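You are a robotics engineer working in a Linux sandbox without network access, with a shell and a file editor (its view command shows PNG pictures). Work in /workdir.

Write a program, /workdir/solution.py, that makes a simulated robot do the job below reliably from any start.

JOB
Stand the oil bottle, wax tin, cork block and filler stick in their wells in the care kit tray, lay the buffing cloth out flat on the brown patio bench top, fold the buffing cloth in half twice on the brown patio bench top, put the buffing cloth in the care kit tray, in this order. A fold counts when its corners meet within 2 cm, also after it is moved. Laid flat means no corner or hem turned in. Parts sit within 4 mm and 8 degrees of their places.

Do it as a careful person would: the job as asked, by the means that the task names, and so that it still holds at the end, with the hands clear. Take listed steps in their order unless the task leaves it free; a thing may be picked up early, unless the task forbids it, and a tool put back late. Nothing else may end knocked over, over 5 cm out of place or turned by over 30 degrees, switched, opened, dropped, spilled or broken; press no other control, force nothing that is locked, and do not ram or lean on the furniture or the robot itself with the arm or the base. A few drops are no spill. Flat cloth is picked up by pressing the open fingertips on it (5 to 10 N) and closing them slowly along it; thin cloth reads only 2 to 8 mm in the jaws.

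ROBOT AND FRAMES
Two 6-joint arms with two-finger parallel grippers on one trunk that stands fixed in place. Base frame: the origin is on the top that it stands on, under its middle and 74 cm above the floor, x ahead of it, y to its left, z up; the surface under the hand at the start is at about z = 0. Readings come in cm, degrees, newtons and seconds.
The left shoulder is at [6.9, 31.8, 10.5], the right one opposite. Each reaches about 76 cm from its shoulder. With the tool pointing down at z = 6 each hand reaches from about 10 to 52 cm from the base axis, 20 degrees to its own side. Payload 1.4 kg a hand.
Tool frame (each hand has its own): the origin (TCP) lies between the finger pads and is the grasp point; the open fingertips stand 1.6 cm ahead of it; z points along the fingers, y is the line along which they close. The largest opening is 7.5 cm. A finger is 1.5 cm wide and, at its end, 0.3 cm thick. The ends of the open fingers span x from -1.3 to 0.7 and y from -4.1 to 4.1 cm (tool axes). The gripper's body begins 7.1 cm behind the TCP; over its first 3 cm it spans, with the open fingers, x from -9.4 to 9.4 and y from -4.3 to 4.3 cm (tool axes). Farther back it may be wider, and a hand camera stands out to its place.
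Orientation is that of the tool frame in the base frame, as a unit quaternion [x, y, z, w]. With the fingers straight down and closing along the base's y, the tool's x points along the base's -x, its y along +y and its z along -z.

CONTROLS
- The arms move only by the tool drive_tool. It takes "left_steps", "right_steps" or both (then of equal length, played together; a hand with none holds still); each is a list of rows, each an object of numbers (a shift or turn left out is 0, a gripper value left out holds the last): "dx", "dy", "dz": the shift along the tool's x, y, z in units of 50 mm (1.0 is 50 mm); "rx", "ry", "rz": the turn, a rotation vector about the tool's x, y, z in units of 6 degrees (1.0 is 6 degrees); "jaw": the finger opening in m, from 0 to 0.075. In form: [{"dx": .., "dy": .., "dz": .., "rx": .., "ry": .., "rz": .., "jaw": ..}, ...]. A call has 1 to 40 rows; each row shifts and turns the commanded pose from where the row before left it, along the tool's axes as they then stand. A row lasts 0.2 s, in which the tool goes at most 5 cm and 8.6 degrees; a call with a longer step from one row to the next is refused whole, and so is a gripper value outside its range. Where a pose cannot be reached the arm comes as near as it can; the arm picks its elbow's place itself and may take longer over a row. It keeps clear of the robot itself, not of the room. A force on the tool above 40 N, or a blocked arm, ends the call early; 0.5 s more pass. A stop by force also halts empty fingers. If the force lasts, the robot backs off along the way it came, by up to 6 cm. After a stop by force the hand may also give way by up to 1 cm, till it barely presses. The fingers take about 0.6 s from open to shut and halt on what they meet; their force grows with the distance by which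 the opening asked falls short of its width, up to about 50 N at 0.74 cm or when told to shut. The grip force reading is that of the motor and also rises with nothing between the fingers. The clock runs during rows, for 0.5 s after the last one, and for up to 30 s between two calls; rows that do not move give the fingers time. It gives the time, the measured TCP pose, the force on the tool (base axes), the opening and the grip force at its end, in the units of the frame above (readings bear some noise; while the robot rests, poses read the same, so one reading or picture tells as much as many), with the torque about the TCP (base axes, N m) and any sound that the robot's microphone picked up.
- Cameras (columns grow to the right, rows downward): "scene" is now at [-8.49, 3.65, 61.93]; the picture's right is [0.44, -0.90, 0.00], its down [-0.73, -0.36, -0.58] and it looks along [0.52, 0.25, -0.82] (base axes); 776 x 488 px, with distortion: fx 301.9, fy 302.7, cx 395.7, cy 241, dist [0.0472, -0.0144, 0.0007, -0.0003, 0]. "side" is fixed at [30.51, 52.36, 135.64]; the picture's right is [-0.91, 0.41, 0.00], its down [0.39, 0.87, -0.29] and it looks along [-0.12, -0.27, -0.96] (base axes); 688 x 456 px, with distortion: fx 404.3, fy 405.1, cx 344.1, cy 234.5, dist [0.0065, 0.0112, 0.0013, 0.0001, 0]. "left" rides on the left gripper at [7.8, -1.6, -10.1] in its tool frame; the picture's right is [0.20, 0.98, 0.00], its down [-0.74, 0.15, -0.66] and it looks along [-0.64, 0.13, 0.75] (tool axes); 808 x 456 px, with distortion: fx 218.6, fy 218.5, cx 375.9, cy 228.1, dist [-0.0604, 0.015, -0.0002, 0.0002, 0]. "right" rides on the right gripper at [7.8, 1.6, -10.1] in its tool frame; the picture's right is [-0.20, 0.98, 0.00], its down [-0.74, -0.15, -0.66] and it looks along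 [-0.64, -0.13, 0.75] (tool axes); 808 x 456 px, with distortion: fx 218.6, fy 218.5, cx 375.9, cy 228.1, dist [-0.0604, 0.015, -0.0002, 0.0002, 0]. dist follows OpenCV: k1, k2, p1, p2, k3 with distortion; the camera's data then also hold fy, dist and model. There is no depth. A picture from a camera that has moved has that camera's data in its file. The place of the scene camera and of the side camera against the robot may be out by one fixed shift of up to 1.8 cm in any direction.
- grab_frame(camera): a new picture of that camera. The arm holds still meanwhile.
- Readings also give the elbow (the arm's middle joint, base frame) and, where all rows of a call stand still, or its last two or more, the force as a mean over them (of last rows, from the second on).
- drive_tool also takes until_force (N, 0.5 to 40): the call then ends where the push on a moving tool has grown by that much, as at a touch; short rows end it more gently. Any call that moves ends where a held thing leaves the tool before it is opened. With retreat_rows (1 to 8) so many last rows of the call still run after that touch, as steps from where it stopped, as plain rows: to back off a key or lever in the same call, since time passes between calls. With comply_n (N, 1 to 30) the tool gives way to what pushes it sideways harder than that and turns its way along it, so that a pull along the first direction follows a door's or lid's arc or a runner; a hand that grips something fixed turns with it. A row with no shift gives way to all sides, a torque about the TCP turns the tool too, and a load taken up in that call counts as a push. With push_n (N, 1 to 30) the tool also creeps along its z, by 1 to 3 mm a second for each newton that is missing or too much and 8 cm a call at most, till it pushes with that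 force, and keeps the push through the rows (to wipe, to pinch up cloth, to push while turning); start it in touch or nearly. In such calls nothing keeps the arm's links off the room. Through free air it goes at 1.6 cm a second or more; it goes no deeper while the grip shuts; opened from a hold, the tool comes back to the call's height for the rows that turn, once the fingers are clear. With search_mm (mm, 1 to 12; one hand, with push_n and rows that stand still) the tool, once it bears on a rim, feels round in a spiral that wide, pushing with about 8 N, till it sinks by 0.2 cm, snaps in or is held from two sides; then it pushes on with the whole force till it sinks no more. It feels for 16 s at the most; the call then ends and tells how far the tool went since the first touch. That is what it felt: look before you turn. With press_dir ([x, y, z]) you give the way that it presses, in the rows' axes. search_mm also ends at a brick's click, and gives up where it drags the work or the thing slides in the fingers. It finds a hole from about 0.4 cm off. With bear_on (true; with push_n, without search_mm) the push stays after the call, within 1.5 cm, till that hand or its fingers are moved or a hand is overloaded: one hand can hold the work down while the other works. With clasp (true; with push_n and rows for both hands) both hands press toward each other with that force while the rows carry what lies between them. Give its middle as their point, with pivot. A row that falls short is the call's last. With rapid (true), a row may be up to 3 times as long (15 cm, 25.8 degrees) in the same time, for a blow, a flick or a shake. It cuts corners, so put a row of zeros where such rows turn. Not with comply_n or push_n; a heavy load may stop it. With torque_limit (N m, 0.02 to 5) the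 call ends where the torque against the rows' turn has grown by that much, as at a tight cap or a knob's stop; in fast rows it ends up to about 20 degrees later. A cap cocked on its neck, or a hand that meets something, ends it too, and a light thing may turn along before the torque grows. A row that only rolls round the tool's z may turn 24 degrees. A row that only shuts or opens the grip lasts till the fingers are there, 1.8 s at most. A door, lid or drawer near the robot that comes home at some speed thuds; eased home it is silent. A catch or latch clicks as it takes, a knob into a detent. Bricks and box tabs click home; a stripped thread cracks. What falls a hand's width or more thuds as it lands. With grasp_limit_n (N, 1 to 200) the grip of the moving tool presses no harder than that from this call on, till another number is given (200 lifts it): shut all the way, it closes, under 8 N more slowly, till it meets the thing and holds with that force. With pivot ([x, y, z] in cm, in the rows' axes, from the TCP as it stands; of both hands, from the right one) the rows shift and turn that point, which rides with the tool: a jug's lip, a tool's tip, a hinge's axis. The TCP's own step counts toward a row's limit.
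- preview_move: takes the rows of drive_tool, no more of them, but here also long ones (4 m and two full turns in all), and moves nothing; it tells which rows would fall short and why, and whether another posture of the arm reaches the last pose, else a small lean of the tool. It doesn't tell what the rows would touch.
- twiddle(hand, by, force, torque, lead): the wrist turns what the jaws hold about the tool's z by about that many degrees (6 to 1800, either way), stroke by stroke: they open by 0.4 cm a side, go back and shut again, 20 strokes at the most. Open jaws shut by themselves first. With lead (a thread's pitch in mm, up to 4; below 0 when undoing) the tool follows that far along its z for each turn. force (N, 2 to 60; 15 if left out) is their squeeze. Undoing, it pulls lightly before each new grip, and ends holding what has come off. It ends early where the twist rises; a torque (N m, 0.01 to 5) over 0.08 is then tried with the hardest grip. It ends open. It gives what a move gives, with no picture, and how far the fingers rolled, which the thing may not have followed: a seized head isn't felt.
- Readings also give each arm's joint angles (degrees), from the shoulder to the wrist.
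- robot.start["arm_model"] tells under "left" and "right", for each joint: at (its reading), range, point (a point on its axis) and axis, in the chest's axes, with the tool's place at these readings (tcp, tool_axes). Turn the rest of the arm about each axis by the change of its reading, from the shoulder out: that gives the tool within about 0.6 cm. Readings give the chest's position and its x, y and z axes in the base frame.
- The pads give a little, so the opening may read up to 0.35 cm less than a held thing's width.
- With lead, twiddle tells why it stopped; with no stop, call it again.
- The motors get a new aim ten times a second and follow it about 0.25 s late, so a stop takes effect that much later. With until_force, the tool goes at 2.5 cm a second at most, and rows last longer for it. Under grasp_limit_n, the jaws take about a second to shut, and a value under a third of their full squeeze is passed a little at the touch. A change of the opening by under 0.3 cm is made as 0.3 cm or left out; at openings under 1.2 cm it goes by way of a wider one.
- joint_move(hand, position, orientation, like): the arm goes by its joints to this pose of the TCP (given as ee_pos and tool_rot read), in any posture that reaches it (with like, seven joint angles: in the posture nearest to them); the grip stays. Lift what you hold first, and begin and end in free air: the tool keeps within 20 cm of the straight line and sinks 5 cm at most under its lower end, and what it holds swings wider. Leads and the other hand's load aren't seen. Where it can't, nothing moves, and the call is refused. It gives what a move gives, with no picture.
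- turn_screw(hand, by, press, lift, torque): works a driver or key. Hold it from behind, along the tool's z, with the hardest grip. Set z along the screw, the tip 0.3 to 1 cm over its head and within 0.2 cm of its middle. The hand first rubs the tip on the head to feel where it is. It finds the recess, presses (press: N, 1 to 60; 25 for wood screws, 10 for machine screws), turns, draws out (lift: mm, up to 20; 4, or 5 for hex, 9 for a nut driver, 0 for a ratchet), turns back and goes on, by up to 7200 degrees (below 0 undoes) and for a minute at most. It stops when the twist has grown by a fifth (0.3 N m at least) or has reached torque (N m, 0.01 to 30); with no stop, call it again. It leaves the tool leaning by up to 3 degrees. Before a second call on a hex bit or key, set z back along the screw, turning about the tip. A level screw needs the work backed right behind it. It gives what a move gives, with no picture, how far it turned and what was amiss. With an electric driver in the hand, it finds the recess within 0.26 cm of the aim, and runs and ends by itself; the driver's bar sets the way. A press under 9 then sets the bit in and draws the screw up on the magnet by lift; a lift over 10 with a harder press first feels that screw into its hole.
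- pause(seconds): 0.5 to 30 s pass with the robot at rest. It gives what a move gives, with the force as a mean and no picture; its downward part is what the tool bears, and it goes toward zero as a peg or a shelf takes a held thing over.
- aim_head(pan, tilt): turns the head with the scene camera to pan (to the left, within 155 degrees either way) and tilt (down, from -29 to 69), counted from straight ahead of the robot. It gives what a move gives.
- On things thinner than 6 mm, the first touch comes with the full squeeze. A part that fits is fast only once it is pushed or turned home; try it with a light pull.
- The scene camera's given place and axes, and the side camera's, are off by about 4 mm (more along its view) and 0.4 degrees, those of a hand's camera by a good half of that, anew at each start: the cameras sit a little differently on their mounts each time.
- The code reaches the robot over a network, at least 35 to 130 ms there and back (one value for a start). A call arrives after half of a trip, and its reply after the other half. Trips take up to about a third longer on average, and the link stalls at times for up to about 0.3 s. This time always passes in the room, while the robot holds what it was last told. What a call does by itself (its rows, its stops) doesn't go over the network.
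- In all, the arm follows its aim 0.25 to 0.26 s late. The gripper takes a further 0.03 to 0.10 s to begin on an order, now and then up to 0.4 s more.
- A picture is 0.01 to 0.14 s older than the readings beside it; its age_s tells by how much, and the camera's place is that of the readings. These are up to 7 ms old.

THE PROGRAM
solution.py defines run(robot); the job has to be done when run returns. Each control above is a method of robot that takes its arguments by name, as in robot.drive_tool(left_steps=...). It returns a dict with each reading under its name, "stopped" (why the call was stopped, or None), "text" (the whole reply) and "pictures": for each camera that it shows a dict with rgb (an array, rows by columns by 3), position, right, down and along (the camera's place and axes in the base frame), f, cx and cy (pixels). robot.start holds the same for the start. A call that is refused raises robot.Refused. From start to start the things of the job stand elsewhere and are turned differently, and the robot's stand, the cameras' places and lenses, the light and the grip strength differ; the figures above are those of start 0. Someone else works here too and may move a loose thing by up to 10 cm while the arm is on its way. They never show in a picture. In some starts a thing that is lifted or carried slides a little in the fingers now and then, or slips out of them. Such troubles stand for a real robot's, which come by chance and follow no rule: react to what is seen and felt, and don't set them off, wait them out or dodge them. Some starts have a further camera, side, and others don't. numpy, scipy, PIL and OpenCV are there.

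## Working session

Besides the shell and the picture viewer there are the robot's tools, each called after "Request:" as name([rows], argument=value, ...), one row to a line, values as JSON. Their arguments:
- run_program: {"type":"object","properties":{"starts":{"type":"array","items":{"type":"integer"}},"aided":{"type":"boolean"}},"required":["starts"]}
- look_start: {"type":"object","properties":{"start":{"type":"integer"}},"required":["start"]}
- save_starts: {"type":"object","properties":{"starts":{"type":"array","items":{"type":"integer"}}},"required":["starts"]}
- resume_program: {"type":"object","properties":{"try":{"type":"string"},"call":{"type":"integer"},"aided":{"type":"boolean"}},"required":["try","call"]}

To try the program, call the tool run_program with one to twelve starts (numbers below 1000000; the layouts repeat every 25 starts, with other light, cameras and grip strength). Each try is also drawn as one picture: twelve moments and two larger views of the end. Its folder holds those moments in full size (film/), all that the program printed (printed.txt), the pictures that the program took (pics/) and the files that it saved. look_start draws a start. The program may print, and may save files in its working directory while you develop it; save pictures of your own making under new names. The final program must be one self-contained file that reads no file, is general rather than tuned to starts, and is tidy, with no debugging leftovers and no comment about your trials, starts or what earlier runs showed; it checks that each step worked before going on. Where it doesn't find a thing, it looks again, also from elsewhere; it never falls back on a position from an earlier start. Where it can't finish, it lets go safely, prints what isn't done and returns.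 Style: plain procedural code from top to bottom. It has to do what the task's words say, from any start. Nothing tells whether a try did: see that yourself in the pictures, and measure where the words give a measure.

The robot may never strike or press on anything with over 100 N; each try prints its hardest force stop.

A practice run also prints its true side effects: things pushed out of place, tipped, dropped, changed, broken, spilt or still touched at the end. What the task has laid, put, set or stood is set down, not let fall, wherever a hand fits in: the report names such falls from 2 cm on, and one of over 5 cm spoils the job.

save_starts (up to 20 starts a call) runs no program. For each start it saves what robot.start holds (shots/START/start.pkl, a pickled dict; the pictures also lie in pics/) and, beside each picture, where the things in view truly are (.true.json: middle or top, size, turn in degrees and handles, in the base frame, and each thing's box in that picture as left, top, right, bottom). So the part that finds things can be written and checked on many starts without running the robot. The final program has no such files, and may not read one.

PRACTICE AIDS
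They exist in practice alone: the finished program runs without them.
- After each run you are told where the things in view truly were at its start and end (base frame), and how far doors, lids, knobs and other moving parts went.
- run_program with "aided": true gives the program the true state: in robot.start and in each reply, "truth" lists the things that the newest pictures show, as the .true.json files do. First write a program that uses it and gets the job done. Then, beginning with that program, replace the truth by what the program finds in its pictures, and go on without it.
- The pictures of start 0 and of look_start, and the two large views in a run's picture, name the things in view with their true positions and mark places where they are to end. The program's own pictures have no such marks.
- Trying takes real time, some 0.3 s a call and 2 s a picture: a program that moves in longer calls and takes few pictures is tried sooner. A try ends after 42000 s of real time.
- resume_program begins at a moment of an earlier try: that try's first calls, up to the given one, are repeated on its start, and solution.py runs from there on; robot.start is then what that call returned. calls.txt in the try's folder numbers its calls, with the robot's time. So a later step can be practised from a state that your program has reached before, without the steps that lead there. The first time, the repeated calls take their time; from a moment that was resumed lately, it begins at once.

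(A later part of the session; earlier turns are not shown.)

```bash
cd /workdir/dev; cat x_f1.py; cat dbg.py; cat x_all.py; cat v.sh sum.sh
```

```text
import sys; sys.path.insert(0,'/workdir/dev')
from dbg import *
def gather(job,spots,F,stop):
    come_to(job,{h:above(p,1.6) for h,p in spots.items()})
    lean=lambda:[round(math.degrees(math.asin(tool(job,h)[1][2,1])),1) for h in spots]; a=lean()
    press(job,spots,dict.fromkeys(spots,F)); b=lean(); shut_along(job,spots,dict.fromkeys(spots,F),stop); log('  lean',a,b,lean())
def unpress(job,spots,op):
    follow(job,{h:[must_reach(job,h,above(p,z)) for z in (.1,.4,1.,1.4)] for h,p in spots.items()})
    set_jaws(job,{h:[op] for h in spots})
@guarded
def run(robot,box):
    v=variant(); g=lambda k,d:getattr(v,k,d); job=resume(robot,box,v.run,v.call)
    shape=see_cloth(job); fold,hems,angle=facing_side(shape,125)
    job.hook('fold',shape); C=corners(job); line=wrap(angle-180); X=direction(line+90)
    o=np.argsort(C[:,:2]@X); o=[*sorted(o[2:],key=lambda k:C[k,2]),*sorted(o[:2],key=lambda k:C[k,2])]
    core.check_grips=lambda job:None
    def rep(tag,flat=False):
        look(job,'scene',tag); C=corners(job)[o]; D=np.linalg.norm(C[:,None]-C,axis=-1); R=rot_z(line+90)
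        if flat: log(tag.ljust(6),'top-bot far',((C[1]-C[0])@R).round(1),'near',((C[3]-C[2])@R).round(1),'w',[width(job,h) for h in HANDS])
        else: log(tag.ljust(6),'near-top',C[3],'near-bot, far-bot, far-top',*[(C[k]-C[3]).round(1) for k in (2,0,1)],'MAX',D.max().round(1),'w',[width(job,h) for h in HANDS])
        return C
    rep('start',True)
    hems=hems+X*((C.mean(0)[:2]-hems)@X)+.25*X; fold=fold+.25*X
    spots={"left":tip_pose(at_height(fold+1.1*direction(line),0),attitude(line,30)),
           "right":tip_pose(at_height(hems-g('inR',2.4)*direction(line),g('zR',0)),attitude(line,g('pR',-12)))}
    hover(job,shape,spots,7.4); R={'right':spots['right']}; L={'left':spots['left']}
    n=g('n',1); F=g('F',20.)
    if n==1: raise_ridge(job,spots,F,1.6,8)
    else:
        gather(job,spots,F,g('stop',3.0)); log('  off',[(tip_of(tool(job,h))-tip_of(spots[h])).round(1) for h in HANDS])
        follow(job,{h:[must_reach(job,h,above(p,z)) for z in (.1,.3,.5,.6,.6)] for h,p in spots.items()})
        for _ in range(3):
            try: set_jaws(job,{'left':[0]*2},grasp_limit_n=g('limL',200)); break
            except Trouble: pass
        for k in range(1,n):
            unpress(job,R,7.4); look(job,'right',f'up{k}')
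            carry(job,{'left':[at_height(tip_of(spots['left']),g('zL',2.2)*k)]},step=1); rep(f'g{k}',True); look(job,'right',f'lift{k}')
            R={'right':tip_pose(tip_of(spots['right']),rot(at_height(g('lean',0)*direction(line),0))@spots['right'][1])}
            gather(job,R,g('F2',10.),g('stop',3.0) if k<n-1 else g('last',1.6)); rep('gath',True)
        log('  off2',(tip_of(tool(job,'right'))-tip_of(spots['right'])).round(1),np.round(cloth_reach(job,'right',line),1)); look(job,'right','mid'); shut_along(job,R,{'right':g('F3',4.)},0,False,g('lim',200))
    rep('shut',True); look(job,'right','shut')
    dz=g('zL',2.2)*(n-1); spots['left']=spots['left']
    apart=norm((tip_of(spots['left'])-tip_of(spots['right']))[:2]); first=tip_of(spots['left'])[:2]
    def move(stops):
        routes={h:[] for h in HANDS}
        for (point,z,share,lean),h in itertools.product(stops,HANDS):
            a=line+share*(-89-line); up=rot(at_height(lean*direction(a),0))
            tip=at_height(point+(h=='right')*(apart+.3+.7*share)*direction(a),z)-(h=='right')*dz*up[:,2]
            routes[h].append(nearest_pose(job,h,tip,up@rot_z(a-line)@spots[h][1],job.q[h]))
        follow(job,joint_paths(job,routes,2),apart=-1.5)
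    move([(first,7+dz/2,0,0)]); rep('tent',True); look(job,'right','tent')
    start=np.array([46.,-13.]); l1=g('l1',40); l2=g('l2',40)
    move([(first+w*(start-first),z,s,s*40) for w,z,s in((0,11,.2),(.1,15,.5),(.3,19,.8),(1,20,1))])
    move([(np.array([job.edge+1.5,-13]),20,1,l1)]); note(job,job.robot.pause(seconds=1)); rep('hang'); look(job,'right','hang')
    move([(np.array([x,-13]),z,1,l) for x,z,l in((job.edge+1.5,11,l1),(job.edge-4,10,l1),(job.edge-21,9,l2),(29,4.5+dz*.5,l2))]); rep('laid')
    set_jaws(job,dict.fromkeys(HANDS,[PINCH_OPENING]))
    carry(job,{h:[tip_of(tool(job,h))+(0,s,5),tip_of(tool(job,h))+(3,4*s,9)] for h,s in zip(HANDS,(1,-1))},step=2)
    shape=see_cloth(job); job.hook('fold',shape); C=rep('end')
    def side(tag):
        C=corners(job); p=at_height(C[:,:2].mean(0)+(-6,-4),2.5); travel(job,{'right':nearest_pose(job,'right',p,attitude(75,25),job.q['right'])},{'right':7.5}); note(job,job.robot.pause(seconds=.5)); look(job,'right',tag)
    if g('stroke',0):
        side('side0'); q=four_sides(shape); c=C[:,:2].mean(0)
        for Fs in v.stroke:
            sp={'left':landing_pose(job,'left',q.corners[1]+(3.5,-3.5),bearing('left',q.corners[1])),'right':tip_pose(at_height(c+(-8,2.2),.5),attitude(-70,-20))}
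            travel(job,{h:above(p,4) for h,p in sp.items()},dict.fromkeys(sp,0)); come_to(job,{h:above(p,1.8) for h,p in sp.items()}); press(job,sp,{'left':8.,'right':Fs}); rep('pressed')
            path=[must_reach(job,'right',(sp['right'][0]+np.array([9*s,-1*s,0]),sp['right'][1])) for s in np.linspace(.1,1,10)]
            follow(job,{'right':path},forces={'right':[Fs]*10}); rep('stroked'); log('   tip',tip_of(tool(job,'right')))
            carry(job,{h:[tip_of(tool(job,h))+5*UP] for h in HANDS},step=2); park(job,['left']); C=rep('free'); c=C[:,:2].mean(0); side('side1')
    if not g('square',0): return
    q=four_sides(shape); back={'left':landing_pose(job,'left',q.corners[1]+(2.5,-8),bearing('left',q.corners[1]))}
    for way in v.square:
        d=direction(way); side=direction(90 if way==180 else 180); a=C[:,:2]@d
        p0=C[:,:2].mean(0); p0=p0+side*((C[:,:2]@side).max()+.3-p0@side); s0=p0+d*(a.min()-1.3-p0@d); length=a.max()-a.min()+1.3+g('over',.3)
        sp={'right':landing_pose(job,'right',s0,way-90 if way==90 else 90),**back}
        log('push',way,s0,length,'yaw',yaw_of(sp['right']))
        hover(job,shape,sp,0); come_to(job,{h:above(p,1.6) for h,p in sp.items()}); press(job,sp,{'left':7.,'right':g('Fs',3.)})
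        path=[must_reach(job,'right',(sp['right'][0]+at_height(d*length*s,.1),sp['right'][1])) for s in np.linspace(.15,1,7)]
        follow(job,{'right':path},forces={'right':[g('Fs',3.)]*7}); rep('pushed'); log('   tip',tip_of(tool(job,'right'))); look(job,'right','pushed')
        carry(job,{'right':[tip_of(tool(job,'right'))+at_height(-.7*d,1),tip_of(tool(job,'right'))+at_height(-d,5)]},step=1); rep('off'); look(job,'right','off')
        carry(job,{'left':[tip_of(tool(job,'left'))+5*UP]},step=2); shape=see_cloth(job); C=rep('free')
"""dev helpers: truth, logging"""
import os,sys,pickle,time,core
from core import *
np.set_printoptions(precision=2,suppress=True,linewidth=200)
def start_no(): return int(os.getcwd().split('start')[-1])
LOGF=None
def log(*a):
    global LOGF
    if LOGF is None: LOGF=open('log.txt','w')
    print(*a,file=LOGF,flush=True)
class Spy:
    """wraps robot: remembers truth, keeps pictures"""
    def __init__(s,robot): s.r=robot; s.start=robot.start; s.Refused=robot.Refused; s.truth={t['name']:t for t in robot.start.get('truth') or []}; s.n=0; s.pics=[]; s.calls=0; s.t0=time.time(); s.cmd={h:read_pose(robot.start,h) for h in HANDS}; s.moves=[]
    def __getattr__(s,name):
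        f=getattr(s.r,name)
        def g(**kw):
            r=f(**kw); s.calls+=1
            if name=='drive_tool':
                for h in HANDS:
                    if h+'_steps' not in kw: continue
                    Q=[]
                    for w in kw[h+'_steps']:
                        s.cmd[h]=compose(s.cmd[h],(5*np.array([w.get(k,0) for k in('dx','dy','dz')]),rot(6*np.array([w.get(k,0) for k in('rx','ry','rz')])))); Q.append(inverse(h,s.cmd[h]))
                    if r['stopped']: s.cmd[h]=read_pose(r,h)
                    s.moves.append((h,Q,inverse(h,read_pose(r,h)),r['stopped'],s.calls))
            if name=='grab_frame':
                s.n+=1; s.truth.update({t['name']:t for t in r.get('truth') or []}); s.seen=[t['name'] for t in r.get('truth') or []]
            elif r.get('stopped'): log('STOPPED',name,r['stopped'][:170])
            elif name=='drive_tool' and 'out of reach' in r['text']: log('SHORT',[l for l in r['text'].splitlines() if 'out of reach' in l],[np.round(r[h+'_ee_pos']).tolist() for h in HANDS],[np.round(r[h+'_joint angles']).tolist() for h in HANDS])
            return r
        return g
_look=core.look
def look(job,camera,tag=''):
    v=_look(job,camera); v.cam=camera; v.tag=tag; v.truth=dict(job.robot.truth); v.reading={k:x for k,x in job.reading.items() if k not in('pictures','text','truth','arm_model')}; v.arms={h:job.q[h].copy() for h in HANDS}
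    w=SimpleNamespace(**vars(v)); os.makedirs('v',exist_ok=True); w.file=f'v/{len(job.robot.pics):03d}.png'; cv2.imwrite(w.file,v.rgb,[cv2.IMWRITE_PNG_COMPRESSION,1]); w.rgb=None; w.hidden=np.packbits(v.hidden); w.call=job.robot.calls
    job.robot.pics.append(w); return v
core.look=look
def dump(job):
    job.trace=job.hook=None
    pickle.dump((SimpleNamespace(**{k:v for k,v in vars(job).items() if k!='robot'}),job.robot.pics),open('views.pkl','wb'))
def load(run,keep=None):
    job,V=pickle.load(open(f'/workdir/runs/{run}/views.pkl','rb')); V=[v for v in V if not keep or keep(v)]; job.trace=print
    for v in V:
        v.rgb=cv2.imread(f'/workdir/runs/{run}/{v.file}') if hasattr(v,'file') else cv2.imdecode(v.png,1); v.hidden=np.unpackbits(v.hidden)[:v.rgb[:,:,0].size].reshape(v.rgb.shape[:2])>0
    return job,V
def keep(job,name): pickle.dump(SimpleNamespace(**{k:v for k,v in vars(job).items() if k not in('robot','reading','trace','hook')}),open(f'job_{name}.pkl','wb')); log('KEEP',name,'calls',job.robot.calls,'t',job.reading['time'])
def restore(robot,run,name):
    job=pickle.load(open(f'/workdir/runs/{run}/job_{name}.pkl','rb')); job.robot=robot; job.trace=log; job.failed_spots=[]; job.hook=lambda name:cloth(job,'h '+name); note(job,robot.start); job.load=getattr(job,'load',dict.fromkeys(HANDS,np.zeros((0,3)))); return job
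def miss(job,hand,pose):
    p,R=tool(job,hand); return p-pose[0],rotvec(R@pose[1].T)
def cloth(job,tag,cam='scene'):
    look(job,cam,tag); return truth_log(job,tag)
def truth_log(job,tag):
    t=job.robot.truth['buffing cloth']; C=np.array(t['own_corners'])
    log('CLOTH',tag,'' if 'buffing cloth' in job.robot.seen else 'STALE',C.tolist(),t['lies_open'],'t',job.reading['time'],'calls',job.robot.calls)
    return C
def tag(job,name): job.robot.pics[-1].tag=name
def spread(C): return round(max(norm(a[:2]-b[:2]) for a in C for b in C),1)
def wrap_fn(name,after=None,before=None):
    f=getattr(core,name)
    def g(*a,**k):
        if before: before(*a,**k)
        r=f(*a,**k)
        if after: after(r,*a,**k)
        return r
    setattr(core,name,g); globals()[name]=g
def _take(job,shape,spots,**k):
    [v for v in job.robot.pics if v.cam=='scene'][-1].spots=spots
wrap_fn('take',before=_take)
def _pinched(r,job,spots,*a,**k):
    for h,p in spots.items(): log('  pinch',h,tip_of(p)[:2].round(1),'yaw',round(heading(p[1][:,1])-90),'tilt',round(math.degrees(math.acos(-p[1][2,2]))),'off',(tip_of(tool(job,h))-tip_of(p)).round(1),'w',width(job,h))
wrap_fn('pinch',_pinched)
def _pressed(r,job,spots,force,*a,**k):
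    log('  press',force,*[((tip_of(tool(job,h))-tip_of(p)).round(1),job.reading[h+'_force']) for h,p in spots.items()])
wrap_fn('press',_pressed)
def true_parts(job,seated=True):
    for part in PARTS:
        job.places[part.name]=compose(job.tray,(at_height(part.seat,.6),np.eye(3)))

def parts_from_truth(job):
    for part in PARTS:
        for n,t in job.robot.truth.items():
            if n.endswith(part.name): job.places[part.name]=(at_height(t['centre'],t['foot_top_z'][0]),rot_z(t['yaw']+90))
def state(job,name):
    shape=see_cloth(job); t=job.robot.truth['buffing cloth']['lies_open']; tag(job,f'{name} {t} {shape.cover:.2f}'); C=truth_log(job,name)
    if shape.cover>.7 or name[0]!='s':
        q=four_sides(shape); log('  quad',q.corners.round(1).tolist(),'sides',q.sides.round(1),'gaps',q.gaps.round(1)); shape.quad=q
    if name[0]!='s':
        D=np.linalg.norm(C[:,None]-C,axis=-1); log('  pairs',np.sort(D[np.triu_indices(4,1)]).round(1))
    return shape,t
def guarded(f):
    def run(robot):
        import traceback
        box=[]
        try: f(Spy(robot),box)
        except Exception as e: log('FAILED',traceback.format_exc()[-900:])
        finally:
            if box: dump(box[0])
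    return run
def end_job(robot,run):
    job=pickle.load(open(f'/workdir/runs/{run}/views.pkl','rb'))[0]; job.robot=robot; job.trace=log; note(job,robot.start); return job
def corners(job): return np.array(job.robot.truth['buffing cloth']['own_corners'])
def closeup(job,hand,point,tag,yaw=None,z=7):
    yaw=bearing(hand,point) if yaw is None else yaw
    p=at_height(np.array(point[:2])-3*direction(yaw),z)
    travel(job,{hand:nearest_pose(job,hand,p,attitude(yaw,10),job.q[hand])},{hand:7.5}); note(job,job.robot.pause(seconds=.5)); look(job,hand,tag); return truth_log(job,tag)
def dist(job,tag,cam='scene'):
    C=cloth(job,tag,cam); log('  d01 d12 d23 d30 d02 d13',[float(round(norm(C[i]-C[j]),1)) for i,j in ((0,1),(1,2),(2,3),(3,0),(0,2),(1,3))]); return C
def take_at(job,pts,yaws=None):
    spots={h:pinch_pose(job,h,np.array(p[:2]),(yaws or {}).get(h,0)) for h,p in pts.items()}
    travel(job,{h:above(p,4) for h,p in spots.items()},dict.fromkeys(spots,4)); pinch(job,spots); return spots
def rapid(job,hands,offsets):
    rows={}
    for h in hands:
        base=job.command[h]; poses=[base]+[(base[0]+np.array(o[:3],float),rot(np.array(o[3:6] if len(o)>3 else (0,0,0),float))@base[1]) for o in offsets]
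        rows[h]=[row_between(a,b) for a,b in zip(poses,poses[1:])]; job.command[h]=poses[-1]
    drive(job,rows,rapid=True)
def jshake(job,hands,dqs):
    rows={}
    for h in hands:
        q=inverse(h,job.command[h]); poses=[job.command[h]]+[forward(h,q+np.array(d,float)) for d in dqs]
        rows[h]=[row_between(a,b) for a,b in zip(poses,poses[1:])]; job.command[h]=poses[-1]
    t=job.reading['time']; drive(job,rows,rapid=True); log('  shake took',round(job.reading['time']-t,1),len(dqs),[l for l in job.reading['text'].split('\n') if 'reach' in l or 'stop' in l])
def variant():
    import fcntl
    with open('/workdir/dev/queue.txt','r+') as f:
        fcntl.flock(f,fcntl.LOCK_EX); L=f.read().splitlines(); f.seek(0); f.truncate(); f.write('\n'.join(L[1:]))
    log('VARIANT',L[0]); return SimpleNamespace(**eval('dict(%s)'%L[0]))
def flat108(robot,box):
    job=restore(robot,'042_start108','parts'); box.append(job)
    travel(job,{h:above(rest_pose(job,h),1) for h in HANDS})
    return job,state(job,'s5')[0]
def pairs(job,tag,cam='scene',P=((0,1),(3,2))):
    look(job,cam,tag); C=corners(job); log('PAIRS',tag,*[(C[j]-C[i]).round(1) for i,j in P],'z',C[:,2],'tips',*[tip_of(tool(job,h)).round(1) for h in HANDS],'w',[width(job,h) for h in HANDS],'' if 'buffing cloth' in job.robot.seen else 'STALE'); return C
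def move_tips(job,routes,axes,step=2.5): carry(job,routes,axes,step)
def half108(robot,box,run='052_start108'):
    job=end_job(robot,run); box.append(job); job.hook=lambda n:None
    job.command={h:read_pose(robot.start,h) for h in HANDS}
    for k in range(2): travel(job,{h:above(rest_pose(job,h),1-k) for h in HANDS})
    return job,state(job,'f1')[0]
LIMIT=[1100]
def hooks(job):
    job.trace=log; count=itertools.count()
    def hook(name,shape=None):
        if shape is None: look(job,'scene')
        t=job.robot.truth['buffing cloth']; C=np.array(t['own_corners']); D=np.sort(np.linalg.norm(C[:,None]-C,axis=-1)[np.triu_indices(4,1)]).round(1); k=next(count)
        s=f"@{k} {name} call {job.robot.calls} t {job.reading['time']:.0f} open {t['lies_open']}"+('' if 'buffing cloth' in job.robot.seen else ' STALE')
        if shape is not None:
            s+=f' cover {shape.cover:.2f}'
            if name!='flat' or shape.cover>.75: q=four_sides(shape); s+=f' sides {q.sides.round(1)} gaps {q.gaps.round(1)}'
            pickle.dump(SimpleNamespace(**{k:v for k,v in vars(job).items() if k not in('robot','reading','trace','hook')}),open(f'job_{job.robot.calls}.pkl','wb'))
        if name!='flat': s+=f' pairs {D} w {[width(job,h) for h in HANDS]}'
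        if name=='flat' and job.reading['time']>LIMIT[0]: log(s); raise KeyError('time')
        log(s); log('   C',C.tolist()); [v for v in job.robot.pics if v.cam=='scene'][-1].tag=f"{name}{k} {t['lies_open']}"
    job.hook=hook
def resume(robot,box,run,call):
    job=pickle.load(open(f'/workdir/runs/{run}/job_{call}.pkl','rb')); job.robot=robot; job.aim=getattr(job,'aim',dict.fromkeys(HANDS,np.zeros(3))); job.edge=getattr(job,'edge',job.tray[0][0]+29.5); note(job,robot.start); box.append(job); hooks(job); return job
import sys; sys.path.insert(0,'/workdir/dev')
from dbg import *
@guarded
def run(robot,box):
    B=core.begin
    def begin(r): job=B(r); box.append(job); hooks(job); return job
    core.begin=begin; core.print=log
    S=core.stand_in_well
    def stand(job,part): S(job,part); log('DONE',part.name,job.reading['time'],robot.calls)
    core.stand_in_well=stand
    core.run(robot); log('END',box[0].reading['time'],robot.calls)
#!/bin/bash
for r in "$@"; do grep -v "  press\|^aim\|^   C\|^order\|^@0\|^start\|^  File\|^    \|^Traceback" /workdir/runs/${r}_*/log.txt | sed 's/vs near-top: near-bot, far-bot, far-top//; s/array//g; s/; the commanded.*//; s/STOPPED drive_tool stopped/STOP/; s/: the held thing left the tool//' | cut -c1-170; done
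#!/bin/bash
for f in /workdir/runs/$1*/log.txt; do echo "== $(dirname $f | sed 's/.*\///') parts $(grep DONE $f | tail -1 | cut -d' ' -f4-) : $(grep '^@.* flat' $f | sed 's/.*open \([0-9.]*\).*/\1/' | tr '\n' ' ')"; grep -e '^@' $f | grep -B1 -e ' hang ' | head -1 | cut -c1-150;  grep -e '^@' -e TROUBLE -e FAILED -e Error -e Stopped -e balance $f | grep -v '^@.* flat' | uniq -c | sed 's/^ *1 //' | cut -c1-190; done
```

```bash
cd /workdir; dev/sum.sh 145 | cut -c1-200; for s in 149 159 160; do echo "=== $s"; grep -v "  press" runs/145_start$s/log.txt | head -60 | cut -c1-200; done
```

```text
== 145_start149 parts 194.0 126 : 
TROUBLE the fingers missed the cork block
     11 TROUBLE it is out of reach
Stopped: the cork block isn't in its well: it is out of reach. Not done: stand the cork block in its well; stand the filler stick in its well; lay out and fold the cloth; put the cloth in th
== 145_start150 parts 279.6 178 : 0.23 0.29 0.39 0.98 0.96 0.29 0.35 0.54 0.32 0.6 0.83 0.78 0.22 0.42 0.81 
@5 tent call 286 t 526 open 0.77 pairs [26.1 28.6 34.9 35.5 43.5 45.5] w [0.27, 0.27]
@5 tent call 286 t 526 open 0.77 pairs [26.1 28.6 34.9 35.5 43.5 45.5] w [0.27, 0.27]
@6 hang call 290 t 534 open 0.14 pairs [ 2.1  3.2 33.7 34.6 34.9 35.9] w [0.27, 0.27]
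@7 fold call 295 t 550 open 0.51 cover 0.53 sides [17.9 35.8 18.  35.7] gaps [0.7 0.4 0.4 0.7] pairs [ 0.7  1.4 34.  34.7 35.4 36.1] w [3.97, 3.97]
@8 fold call 301 t 573 open 0.51 cover 0.52 sides [35.6 17.8 36.1 17.3] gaps [0.3 0.3 0.5 0.4] pairs [ 0.7  1.4 34.  34.7 35.4 36.1] w [0.0, 0.0]
@9 shut call 312 t 594 open 0.43 pairs [ 0.4  2.3 28.5 29.  30.9 31.3] w [0.97, 1.19]
@10 tent call 317 t 598 open 0.37 pairs [ 0.2  2.4 23.  23.1 25.4 25.5] w [0.38, 0.41]
@11 hang call 321 t 606 open 0.08 pairs [0.5 2.5 2.9 4.5 4.5 5. ] w [0.38, 0.41]
@12 fold call 326 t 623 open 0.29 cover 0.27 sides [18.  18.3 20.3 16.7] gaps [0.1 0.6 0.6 1.6] pairs [0.3 0.5 0.6 3.9 4.2 4.6] w [3.97, 4.0]
TROUBLE the fold has come out askew
      2 TROUBLE the cloth has slipped from the fingers
FAILED Traceback (most recent call last):
    if name=='flat' and job.reading['time']>LIMIT[0]: log(s); raise KeyError('time')
KeyError: 'time'
== 145_start151 parts 265.2 171 : 0.21 0.31 0.25 0.37 0.92 0.3 0.56 0.66 0.93 0.94 0.96 0.84 0.83 0.95 0.93 0.9 0.8 
      2 TROUBLE the cloth has slipped from the fingers
FAILED Traceback (most recent call last):
    if name=='flat' and job.reading['time']>LIMIT[0]: log(s); raise KeyError('time')
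KeyError: 'time'
== 145_start152 parts 332.0 211 : 0.18 0.24 0.53 0.88 0.94 0.97 0.26 0.27 0.56 0.72 0.9 0.99 0.92 0.97 0.37 
@6 tent call 342 t 602 open 0.75 pairs [26.5 26.9 34.8 35.4 43.3 44.9] w [0.23, 0.2]
@6 tent call 342 t 602 open 0.75 pairs [26.5 26.9 34.8 35.4 43.3 44.9] w [0.23, 0.2]
@7 hang call 346 t 610 open 0.12 pairs [ 0.7  1.4 34.3 34.8 35.5 36. ] w [0.23, 0.23]
@8 fold call 351 t 626 open 0.51 cover 0.52 sides [17.6 35.6 17.6 35.6] gaps [0.5 0.5 0.3 0. ] pairs [ 0.5  1.2 34.2 34.7 35.4 35.9] w [4.02, 4.02]
@9 fold call 357 t 648 open 0.51 cover 0.51 sides [35.7 17.8 35.8 17. ] gaps [0.3 0.3 0.4 0.8] pairs [ 0.6  1.3 34.3 34.8 35.6 36.1] w [0.0, 0.0]
@10 shut call 370 t 670 open 0.43 pairs [ 0.6  1.3 28.4 28.9 29.7 30.2] w [0.51, 0.94]
@11 tent call 375 t 674 open 0.36 pairs [ 0.5  2.5 21.6 22.  24.  24.4] w [0.43, 0.47]
@12 hang call 379 t 683 open 0.07 pairs [0.9 3.2 3.3 3.7 3.7 4.6] w [0.39, 0.47]
@13 fold call 384 t 699 open 0.26 cover 0.25 sides [16.3 17.4 18.9 19.1] gaps [0.5 0.4 0.8 1.8] pairs [1.2 1.3 1.4 2.4 2.7 3.7] w [4.02, 3.98]
TROUBLE the fold has come out askew
TROUBLE the cloth has slipped from the fingers
TROUBLE stopped in row 3 (left hand): the force on the tool passed its limit at 88 N (the readings are from after the stop); the commanded pose is now the measured one
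@22 tent call 564 t 1058 open 0.75 pairs [26.1 26.3 34.4 35.5 42.9 44.5] w [0.27, 0.23]
@23 hang call 568 t 1067 open 0.12 pairs [ 0.8  2.2 33.8 34.2 35.4 35.8] w [0.27, 0.23]
@24 fold call 573 t 1082 open 0.51 cover 0.52 sides [18.1 35.8 17.1 35.5] gaps [0.2 0.5 0.2 0.9] pairs [ 0.9  1.2 34.2 34.7 35.4 35.9] w [3.98, 4.02]
@25 fold call 579 t 1104 open 0.51 cover 0.51 sides [35.5 17.4 35.9 17.3] gaps [0.4 0.5 0.8 0.1] pairs [ 0.7  1.1 34.4 34.8 35.5 35.9] w [0.0, 0.0]
@26 shut call 594 t 1130 open 0.43 pairs [ 0.6  1.  28.5 28.7 29.4 29.5] w [0.43, 0.47]
@27 tent call 599 t 1133 open 0.37 pairs [ 0.9  1.1 22.7 22.9 23.7 23.9] w [0.43, 0.47]
TROUBLE the cloth isn't held by its middle
FAILED Traceback (most recent call last):
    if name=='flat' and job.reading['time']>LIMIT[0]: log(s); raise KeyError('time')
KeyError: 'time'
== 145_start153 parts 240.9 153 : 0.24 0.2 0.38 0.47 0.48 0.5 0.46 0.52 0.46 0.81 0.87 0.22 0.88 0.93 0.92 0.96 0.85 0.87 
TROUBLE the cloth has slipped from the fingers
TROUBLE stopped in row 3 (left hand): the force on the tool passed its limit at 116 N (the readings are from after the stop); the commanded pose is now the measured one
FAILED Traceback (most recent call last):
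    if name=='flat' and job.reading['time']>LIMIT[0]: log(s); raise KeyError('time')
KeyError: 'time'
== 145_start154 parts 231.4 154 : 0.23 0.4 0.72 0.97 0.98 0.94 0.26 0.61 0.74 0.87 0.83 0.83 0.88 0.97 0.94 0.94 0.85 
@6 tent call 292 t 521 open 0.75 pairs [25.7 26.1 33.7 35.4 42.4 43.9] w [0.22, 0.22]
@6 tent call 292 t 521 open 0.75 pairs [25.7 26.1 33.7 35.4 42.4 43.9] w [0.22, 0.22]
@7 hang call 296 t 529 open 0.14 pairs [ 1.2  2.4 32.7 32.7 35.1 35.1] w [0.22, 0.22]
@8 fold call 301 t 544 open 0.5 cover 0.52 sides [17.5 35.2 17.6 35.2] gaps [0.6 0.3 0.  1. ] pairs [ 0.5  1.6 33.8 34.2 34.6 35. ] w [4.0, 4.0]
@9 fold call 307 t 567 open 0.51 cover 0.51 sides [35.5 17.8 35.3 17. ] gaps [0.3 0.3 0.6 0.1] pairs [ 0.4  1.5 33.9 34.2 34.5 34.9] w [0.0, 0.0]
@10 shut call 319 t 590 open 0.43 pairs [ 0.3  1.5 28.6 28.8 29.2 29.5] w [0.37, 1.33]
@11 tent call 324 t 594 open 0.36 pairs [ 0.2  1.6 21.9 21.9 22.4 22.4] w [0.37, 0.47]
@12 hang call 328 t 603 open 0.08 pairs [0.2 2.6 4.3 4.3 4.8 4.8] w [0.37, 0.47]
@13 fold call 333 t 620 open 0.26 cover 0.26 sides [18.1 17.5 18.2 18.1] gaps [0.7 1.8 0.9 0.6] pairs [0.4 1.4 1.5 2.3 2.3 2.3] w [3.97, 3.94]
TROUBLE the fold has come out askew
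TROUBLE left hand out of reach, approached as far as the arm can: row 1 (row 1: the arm can't take that pose from this posture; short by 0.0 cm and 5.0 degrees)
TROUBLE stopped in row 3 (left hand): the force on the tool passed its limit at 52 N (the readings are from after the stop); the commanded pose is now the measured one
FAILED Traceback (most recent call last):
    if name=='flat' and job.reading['time']>LIMIT[0]: log(s); raise KeyError('time')
KeyError: 'time'
== 145_start155 parts 266.0 171 : 0.2 0.22 0.6 0.98 1.0 0.99 0.86 0.95 0.98 0.26 0.3 0.53 0.53 0.84 0.92 0.95 0.98 
@9 tent call 367 t 674 open 0.75 pairs [24.8 27.7 35.3 35.4 43.4 44.6] w [0.26, 0.29]
@9 tent call 367 t 674 open 0.75 pairs [24.8 27.7 35.3 35.4 43.4 44.6] w [0.26, 0.29]
@10 hang call 371 t 682 open 0.11 pairs [ 2.6  3.4 34.1 35.2 35.3 36.6] w [0.26, 0.29]
@11 fold call 376 t 697 open 0.5 cover 0.51 sides [17.3 35.6 17.  36.2] gaps [0.6 0.3 0.1 1. ] pairs [ 0.7  2.1 34.3 35.  35.7 36.4] w [3.95, 3.98]
@12 fold call 382 t 720 open 0.51 cover 0.50 sides [36.1 17.2 35.7 16.7] gaps [0.4 0.6 1.3 0.5] pairs [ 0.8  2.  34.4 35.2 35.8 36.5] w [0.0, 0.0]
@13 shut call 397 t 745 open 0.42 pairs [ 0.6  1.8 27.9 28.5 29.2 29.8] w [0.45, 0.72]
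@14 tent call 402 t 748 open 0.36 pairs [ 0.5  2.  21.9 22.4 23.5 24. ] w [0.43, 0.7]
@15 hang call 406 t 756 open 0.07 pairs [1.7 2.  2.3 2.7 3.6 3.9] w [0.42, 0.51]
@16 fold call 411 t 773 open 0.26 cover 0.26 sides [18.5 18.2 16.1 18.2] gaps [0.7 1.1 0.7 0.1] pairs [ 0.7  0.9  1.3 11.2 11.4 11.6] w [4.02, 4.02]
TROUBLE the fold has come out askew
TROUBLE stopped in row 22 (left hand): the held thing left the tool; the commanded pose is now the measured one
FAILED Traceback (most recent call last):
    if name=='flat' and job.reading['time']>LIMIT[0]: log(s); raise KeyError('time')
KeyError: 'time'
== 145_start156 parts 271.3 174 : 0.21 0.28 0.28 0.36 0.98 0.99 0.98 0.98 0.98 0.92 0.89 0.99 
TROUBLE the right hand can't reach [ 19.6 -25.2  30. ]
      4 TROUBLE the cloth is out of reach
TROUBLE stopped in row 4 (left hand): the force on the tool passed its limit at 44 N (the readings are from after the stop); the commanded pose is now the measured one
TROUBLE the left hand can't get down at [ 49.3 -18.8]
TROUBLE the cloth is out of reach
Stopped: the cloth is out of reach. Not done: lay out and fold the cloth; put the cloth in the tray.
== 145_start157 parts 334.1 202 : 0.25 0.2 0.32 0.45 0.29 0.48 0.87 0.97 
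@8 tent call 414 t 795 open 0.76 pairs [25.9 28.4 35.  35.1 44.1 44.5] w [0.21, 0.27]
TROUBLE stopped in row 8 (right hand): the held thing left the tool; the commanded pose is now the measured one
TROUBLE stopped in row 7 (left hand): the held thing left the tool; the commanded pose is now the measured one
TROUBLE the cloth has slipped from the fingers
@8 tent call 414 t 795 open 0.76 pairs [25.9 28.4 35.  35.1 44.1 44.5] w [0.21, 0.27]
@9 hang call 418 t 804 open 0.12 pairs [ 1.2  1.7 34.4 34.7 34.9 35.3] w [0.21, 0.27]
@10 fold call 423 t 820 open 0.51 cover 0.52 sides [17.8 35.5 17.6 35. ] gaps [0.6 0.3 0.2 0.4] pairs [ 0.3  0.6 34.9 34.9 35.4 35.4] w [4.02, 3.96]
@11 fold call 429 t 843 open 0.51 cover 0.51 sides [35.8 17.8 35.2 17.2] gaps [0.5 0.5 0.4 1.2] pairs [ 0.2  0.7 34.8 34.9 35.4 35.5] w [0.0, 0.0]
@12 shut call 440 t 864 open 0.42 pairs [ 0.2  0.7 28.7 28.7 29.3 29.3] w [0.42, 0.42]
@13 tent call 445 t 867 open 0.35 pairs [ 0.4  0.7 22.8 22.8 23.4 23.5] w [0.42, 0.39]
@14 hang call 449 t 876 open 0.08 pairs [1.7 1.9 2.1 2.3 2.3 3.1] w [0.42, 0.42]
@15 fold call 454 t 893 open 0.27 cover 0.26 sides [18.1 18.  18.2 17.3] gaps [0.6 0.7 0.7 0.3] pairs [0.9 1.1 1.3 1.4 1.9 2.5] w [3.99, 3.99]
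@16 stow call 461 t 915 open 0.27 cover 0.27 sides [17.3 18.8 18.3 17.2] gaps [0.1 1.  0.5 0.1] pairs [1.  1.1 1.1 1.3 2.1 2.4] w [3.99, 7.5]
@17 stow call 474 t 948 open 0.26 cover 0.26 sides [17.1 18.4 18.6 17. ] gaps [1.9 1.  0.6 0.7] pairs [0.7 0.9 1.  1.9 2.1 2.6] w [3.54, 7.5]
== 145_start158 parts 273.6 175 : 0.21 0.29 0.32 0.62 0.24 0.49 0.95 0.98 0.94 0.81 0.95 0.94 0.92 0.96 0.91 0.97 0.34 
@16 tent call 556 t 1063 open 0.75 pairs [26.3 26.6 34.9 35.5 44.  44. ] w [0.22, 0.22]
TROUBLE the cloth has slipped from the fingers
      2 TROUBLE stopped in row 3 (left hand): the force on the tool passed its limit at 44 N (the readings are from after the stop); the commanded pose is now the measured one
@16 tent call 556 t 1063 open 0.75 pairs [26.3 26.6 34.9 35.5 44.  44. ] w [0.22, 0.22]
@17 hang call 560 t 1071 open 0.1 pairs [ 0.8  1.7 34.8 35.1 35.2 35.4] w [0.22, 0.22]
@18 fold call 565 t 1086 open 0.51 cover 0.51 sides [17.9 34.9 17.4 35.2] gaps [0.4 0.5 0.  0.4] pairs [ 0.6  0.8 34.7 35.1 35.2 35.6] w [4.0, 4.03]
@19 fold call 571 t 1109 open 0.51 cover 0.51 sides [35.8 17.6 35.3 17.3] gaps [0.5 0.3 0.4 0.8] pairs [ 0.5  0.7 34.9 35.2 35.4 35.7] w [0.0, 0.0]
@20 shut call 582 t 1129 open 0.42 pairs [ 0.7  2.2 26.5 26.9 28.4 28.9] w [0.37, 0.44]
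@21 tent call 587 t 1132 open 0.35 pairs [ 0.8  2.1 20.5 20.9 22.4 22.8] w [0.33, 0.44]
TROUBLE the cloth isn't held by its middle
FAILED Traceback (most recent call last):
    if name=='flat' and job.reading['time']>LIMIT[0]: log(s); raise KeyError('time')
KeyError: 'time'
== 145_start159 parts 102.9 64 : 
TROUBLE stopped in row 6 (left hand): the held thing left the tool; the commanded pose is now the measured one
TROUBLE the wax tin isn't where it was
TROUBLE stopped in row 7 (left hand): the held thing left the tool; the commanded pose is now the measured one
Stopped: the wax tin isn't in its well: stopped in row 7 (left hand): the held thing left the tool; the commanded pose is now the measured one. Not done: stand the wax tin in its well; stand
== 145_start160 parts 573.9 371 : 0.25 0.3 0.32 0.45 0.34 0.33 0.29 0.49 0.69 0.93 
      2 TROUBLE the wax tin doesn't go into its well
TROUBLE left hand out of reach, approached as far as the arm can: row 1 (row 1: the arm can't take that pose from this posture; short by 0.0 cm and 6.0 degrees)
TROUBLE a hand didn't get to its place
TROUBLE the cloth has slipped from the fingers
FAILED Traceback (most recent call last):
    if name=='flat' and job.reading['time']>LIMIT[0]: log(s); raise KeyError('time')
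KeyError: 'time'
=== 149
tray [ 0.   -0.01  0.  ]
known oil bottle 0.3 -0.46
spot oil bottle False 1.27
known wax tin 0.34 0.21
spot wax tin False 1.44
known cork block 0.42 0.02
spot cork block False 1.49
known filler stick 0.45 0.01
spot filler stick False 1.54
plan oil bottle [44.88  8.19  0.6 ] left 6.5 20 0 3.9 [54.96 29.3  -0.01] [-0. -0.  1.]
hover 0.66 [ 0.11  0.02 -0.46]
held [0.42 0.77 0.65 0.61 0.34] [-0.36  0.13 -0.25] [ 0.64  0.49 -0.26]
held [0.68 0.74 0.68 0.54 0.61] [0.05 0.03 0.3 ] [-0.15  0.39  0.06]
off [-0.32  0.33  4.42] [  1.12   0.63 -35.47]
off [-0.26  0.05  3.33] [  0.55   0.39 -35.65]
off [-0.31 -0.21  2.36] [ -0.21   0.37 -36.15]
off [-0.28 -0.17  1.97] [ -0.11   0.29 -36.12]
down [-0.07 -0.27  1.7 ]
down [-0.05 -0.24  1.76]
down [ 0.38 -0.18  0.1 ]
down [ 0.28 -0.34 -0.05]
tray [0.   0.01 0.  ]
known oil bottle 0.79 0.38
known wax tin 0.75 0.69
known cork block 0.75 0.73
known filler stick 0.84 0.7
DONE oil bottle 110.3 69
tray [ 0. -0.  0.]
known oil bottle 0.8 0.38
known wax tin 0.74 0.69
known cork block 0.78 0.72
known filler stick 0.84 0.7
plan wax tin [44.88 14.82  0.6 ] left 11.4 24 0 5.4 [45.98 -0.96 -0.05] [-0.  0.  1.]
hover 0.59 [0.52 0.21 0.04]
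held [0.98 0.99 0.91 0.86 0.89] [-0.14  0.19 -0.01] [-0.07  0.35  0.01]
held [0.96 0.94 0.9  0.83 0.89] [-0.    0.01 -0.01] [-0.   -0.08 -0.01]
off [-0.56  0.67  4.34] [  0.67   1.03 -47.72]
off [-0.07  0.21  2.98] [  0.6    0.71 -47.6 ]
off [-0.14  0.04  2.18] [  0.16   0.34 -47.78]
down [-0.09  0.21  1.71]
down [-0.1   0.2   1.77]
down [-0.08  0.16  1.74]
down [-0.08  0.16  1.74]
held [1.04 0.98 0.94 0.89 0.93] [ 0.02 -0.   -0.01] [ 0.05  0.52 -0.03]
off [-0.74  0.69  4.68] [  0.38   1.18 -47.78]
off [-0.01  0.17  3.53] [  0.33   0.09 -47.5 ]
off [-0.06  0.13  2.42] [  0.26   0.22 -47.52]
down [-0.2   0.05  1.72]
down [-0.09  0.22  1.76]
down [0.06 0.18 1.67]
down [0.06 0.18 1.67]
held [0.99 0.92 0.91 0.83 0.93] [ 0.04 -0.    0.02] [-0.04  0.02  0.02]
off [-0.83  0.65  4.55] [  0.45   1.19 -47.9 ]
off [-0.01  0.19  3.29] [  0.49   0.2  -47.63]
off [-0.01  0.11  2.44] [  0.32  -0.01 -47.44]
down [-0.09  0.04  1.67]
down [ 0.48 -0.06  0.37]
down [ 0.48 -0.06  0.37]
down [ 0.37 -0.22  0.15]
tray [ 0.01 -0.01  0.  ]
=== 159
tray [-0. -0.  0.]
known oil bottle 0.42 -0.47
spot oil bottle False 1.22
known wax tin 0.42 0.2
spot wax tin False 1.45
known cork block 0.38 0.02
spot cork block False 1.62
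known filler stick 0.48 0.02
spot filler stick False 1.46
plan oil bottle [45.09  8.07  0.6 ] left 6.0 20 324 3.9 [54.76 25.44 -0.01] [-0. -0.  1.]
hover 0.68 [ 0.07 -0.49 -0.28]
held [0.59 0.67 0.77 0.53 0.27] [-0.16  0.06 -0.45] [ 0.42 -0.11 -0.19]
held [0.75 0.63 0.62 0.52 0.5 ] [-0.01 -0.   -0.  ] [ 0.06  0.04 -0.03]
off [0.18 0.11 5.01] [  0.5   -0.34 -12.17]
off [ 0.25 -0.17  3.6 ] [  0.33  -0.62 -11.95]
off [ 0.05 -0.05  2.44] [  0.37  -0.17 -12.05]
down [0.14 0.02 0.54]
down [0.14 0.02 0.54]
down [0.14 0.02 0.54]
down [ 0.05 -0.16  0.1 ]
tray [0.   0.01 0.  ]
known oil bottle 0.72 0.38
known wax tin 0.77 0.69
known cork block 0.86 0.73
known filler stick 0.79 0.63
DONE oil bottle 102.9 64
tray [ 0. -0.  0.]
known oil bottle 0.72 0.37
known wax tin 0.77 0.68
known cork block 0.85 0.73
known filler stick 0.76 0.62
plan wax tin [45.06 14.7   0.6 ] left 9.2 24 348 5.4 [55.09 18.06 -0.01] [-0. -0.  1.]
hover 0.53 [ 0.42  0.27 -0.12]
STOPPED drive_tool stopped in row 6 (left hand): the held thing left the tool; the commanded pose is now the measured one
TROUBLE stopped in row 6 (left hand): the held thing left the tool; the commanded pose is now the measured one
tray [0. 0. 0.]
known oil bottle 0.74 0.36
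known wax tin 0.42 0.21
spot wax tin False 1.4
known cork block 0.87 0.73
known filler stick 0.82 0.64
plan wax tin [45.06 14.7   0.6 ] left 10.7 24 348 5.4 [56.41 18.49 -0.01] [-0. -0.  1.]
hover 0.32 [1.36 1.03 0.49]
TROUBLE the wax tin isn't where it was
tray [-0.  0.  0.]
known oil bottle 0.74 0.38
known wax tin 0.28 -0.62
known wax tin 0.45 0.21
spot wax tin False 1.47
known cork block 0.85 0.72
known filler stick 0.76 0.64
plan wax tin [27. -6.  0.] left 7.5 32 48 5.4 [57.16 26.77  0.  ] [ 0. -0.  1.]
hover 0.62 [ 0.12  0.62 -0.15]
held [1.15 1.14 1.1  0.98 1.08] [-0.12  0.08 -0.12] [-0.13 -0.14  0.02]
STOPPED drive_tool stopped in row 7 (left hand): the held thing left the tool; the commanded pose is now the measured one
TROUBLE stopped in row 7 (left hand): the held thing left the tool; the commanded pose is now the measured one
tray [ 0. -0.  0.]
known oil bottle 0.71 0.39
known wax tin 0.4 0.21
spot wax tin False 1.48
=== 160
tray [-0.    0.01  0.  ]
known oil bottle 0.43 -0.43
spot oil bottle False 1.25
known wax tin 0.34 0.21
spot wax tin False 1.42
known cork block 0.47 0.01
spot cork block False 1.58
known filler stick 0.44 0.02
spot filler stick False 1.42
plan oil bottle [45.66  7.72  0.6 ] left 3.8 12 12 3.9 [51.43 35.39 -0.  ] [-0. -0.  1.]
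hover 0.68 [-0.05  0.79 -0.34]
held [0.86 0.91 0.84 0.74 0.37] [ 0.07  0.13 -0.  ] [ 0.55  0.85 -0.15]
held [0.89 0.84 0.8  0.76 0.53] [-0.01 -0.01  0.01] [ 0.14  0.14 -0.03]
off [0.37 0.33 5.06] [  0.91   0.13 -59.54]
off [-0.19  0.28  2.29] [  0.32   1.67 -59.56]
off [0.07 0.05 2.27] [  0.16   0.09 -59.57]
down [-0.06 -0.05  0.42]
down [-0.06 -0.05  0.42]
down [-0.06 -0.05  0.42]
down [ 0.06  0.1  -0.14]
tray [-0. -0.  0.]
known oil bottle 0.73 0.31
known wax tin 0.74 0.64
known cork block 0.82 0.77
known filler stick 0.81 0.64
DONE oil bottle 100.8 64
tray [ 0. -0.  0.]
known oil bottle 0.81 0.32
known wax tin 0.73 0.64
known cork block 0.83 0.77
known filler stick 0.82 0.64
plan wax tin [24. -6.  0.] right 6.9 32 12 5.4 [56.99 -1.95  0.01] [-0. -0.  1.]
hover 0.63 [-0.04 -0.39  0.23]
held [0.78 1.08 1.03 0.94 1.01] [-0.   -0.32 -0.23] [ 0.24  0.49 -0.14]
held [1.2  1.12 1.08 1.03 1.09] [ 0.03  0.   -0.04] [-0.02 -0.07  0.03]
tray [-0.  0.  0.]
known oil bottle 0.81 0.33
known wax tin 0.24 0.58
known wax tin 0.34 0.23
spot wax tin False 1.33
known cork block 0.83 0.78
known filler stick 0.84 0.64
plan wax tin [45.62 14.34  0.6 ] left 7.0 0 300 5.4 [24.72 -4.87 -0.  ] [-0.  0.  1.]
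hover 0.77 [-0.04 -0.51 -0.36]
held [1.18 1.16 1.1  1.02 1.08] [-0.01  0.07 -0.06] [ 0.09  0.   -0.03]
held [0.88 0.84 0.8  0.74 0.78] [ 0.02  0.01 -0.02] [ 0.06 -0.06 -0.01]
off [ 0.32 -0.66  5.4 ] [  0.38  -0.94 108.1 ]
off [-0.04 -0.12  2.64] [  0.77   0.88 107.87]
down [-0.21 -0.22  1.41]
down [-0.11  0.04  1.35]
down [ 0.18 -0.01  1.36]
down [ 0.18 -0.01  1.36]
held [0.84 0.74 0.7  0.62 0.86] [0.11 0.01 0.  ] [ 0.12  2.45 -0.02]
off [ 0.32 -0.81  5.27] [ -0.17  -0.39 108.35]
off [-0.06  0.38  2.62] [ -0.19   1.03 107.6 ]
off [-0.08  0.01  2.73] [  0.09   0.43 107.82]
off [ 0.08 -0.14  2.03] [  0.1   -0.66 107.75]
down [ 0.11 -0.05  1.2 ]
down [0.12 0.09 1.3 ]
down [0.2  0.08 1.24]
```

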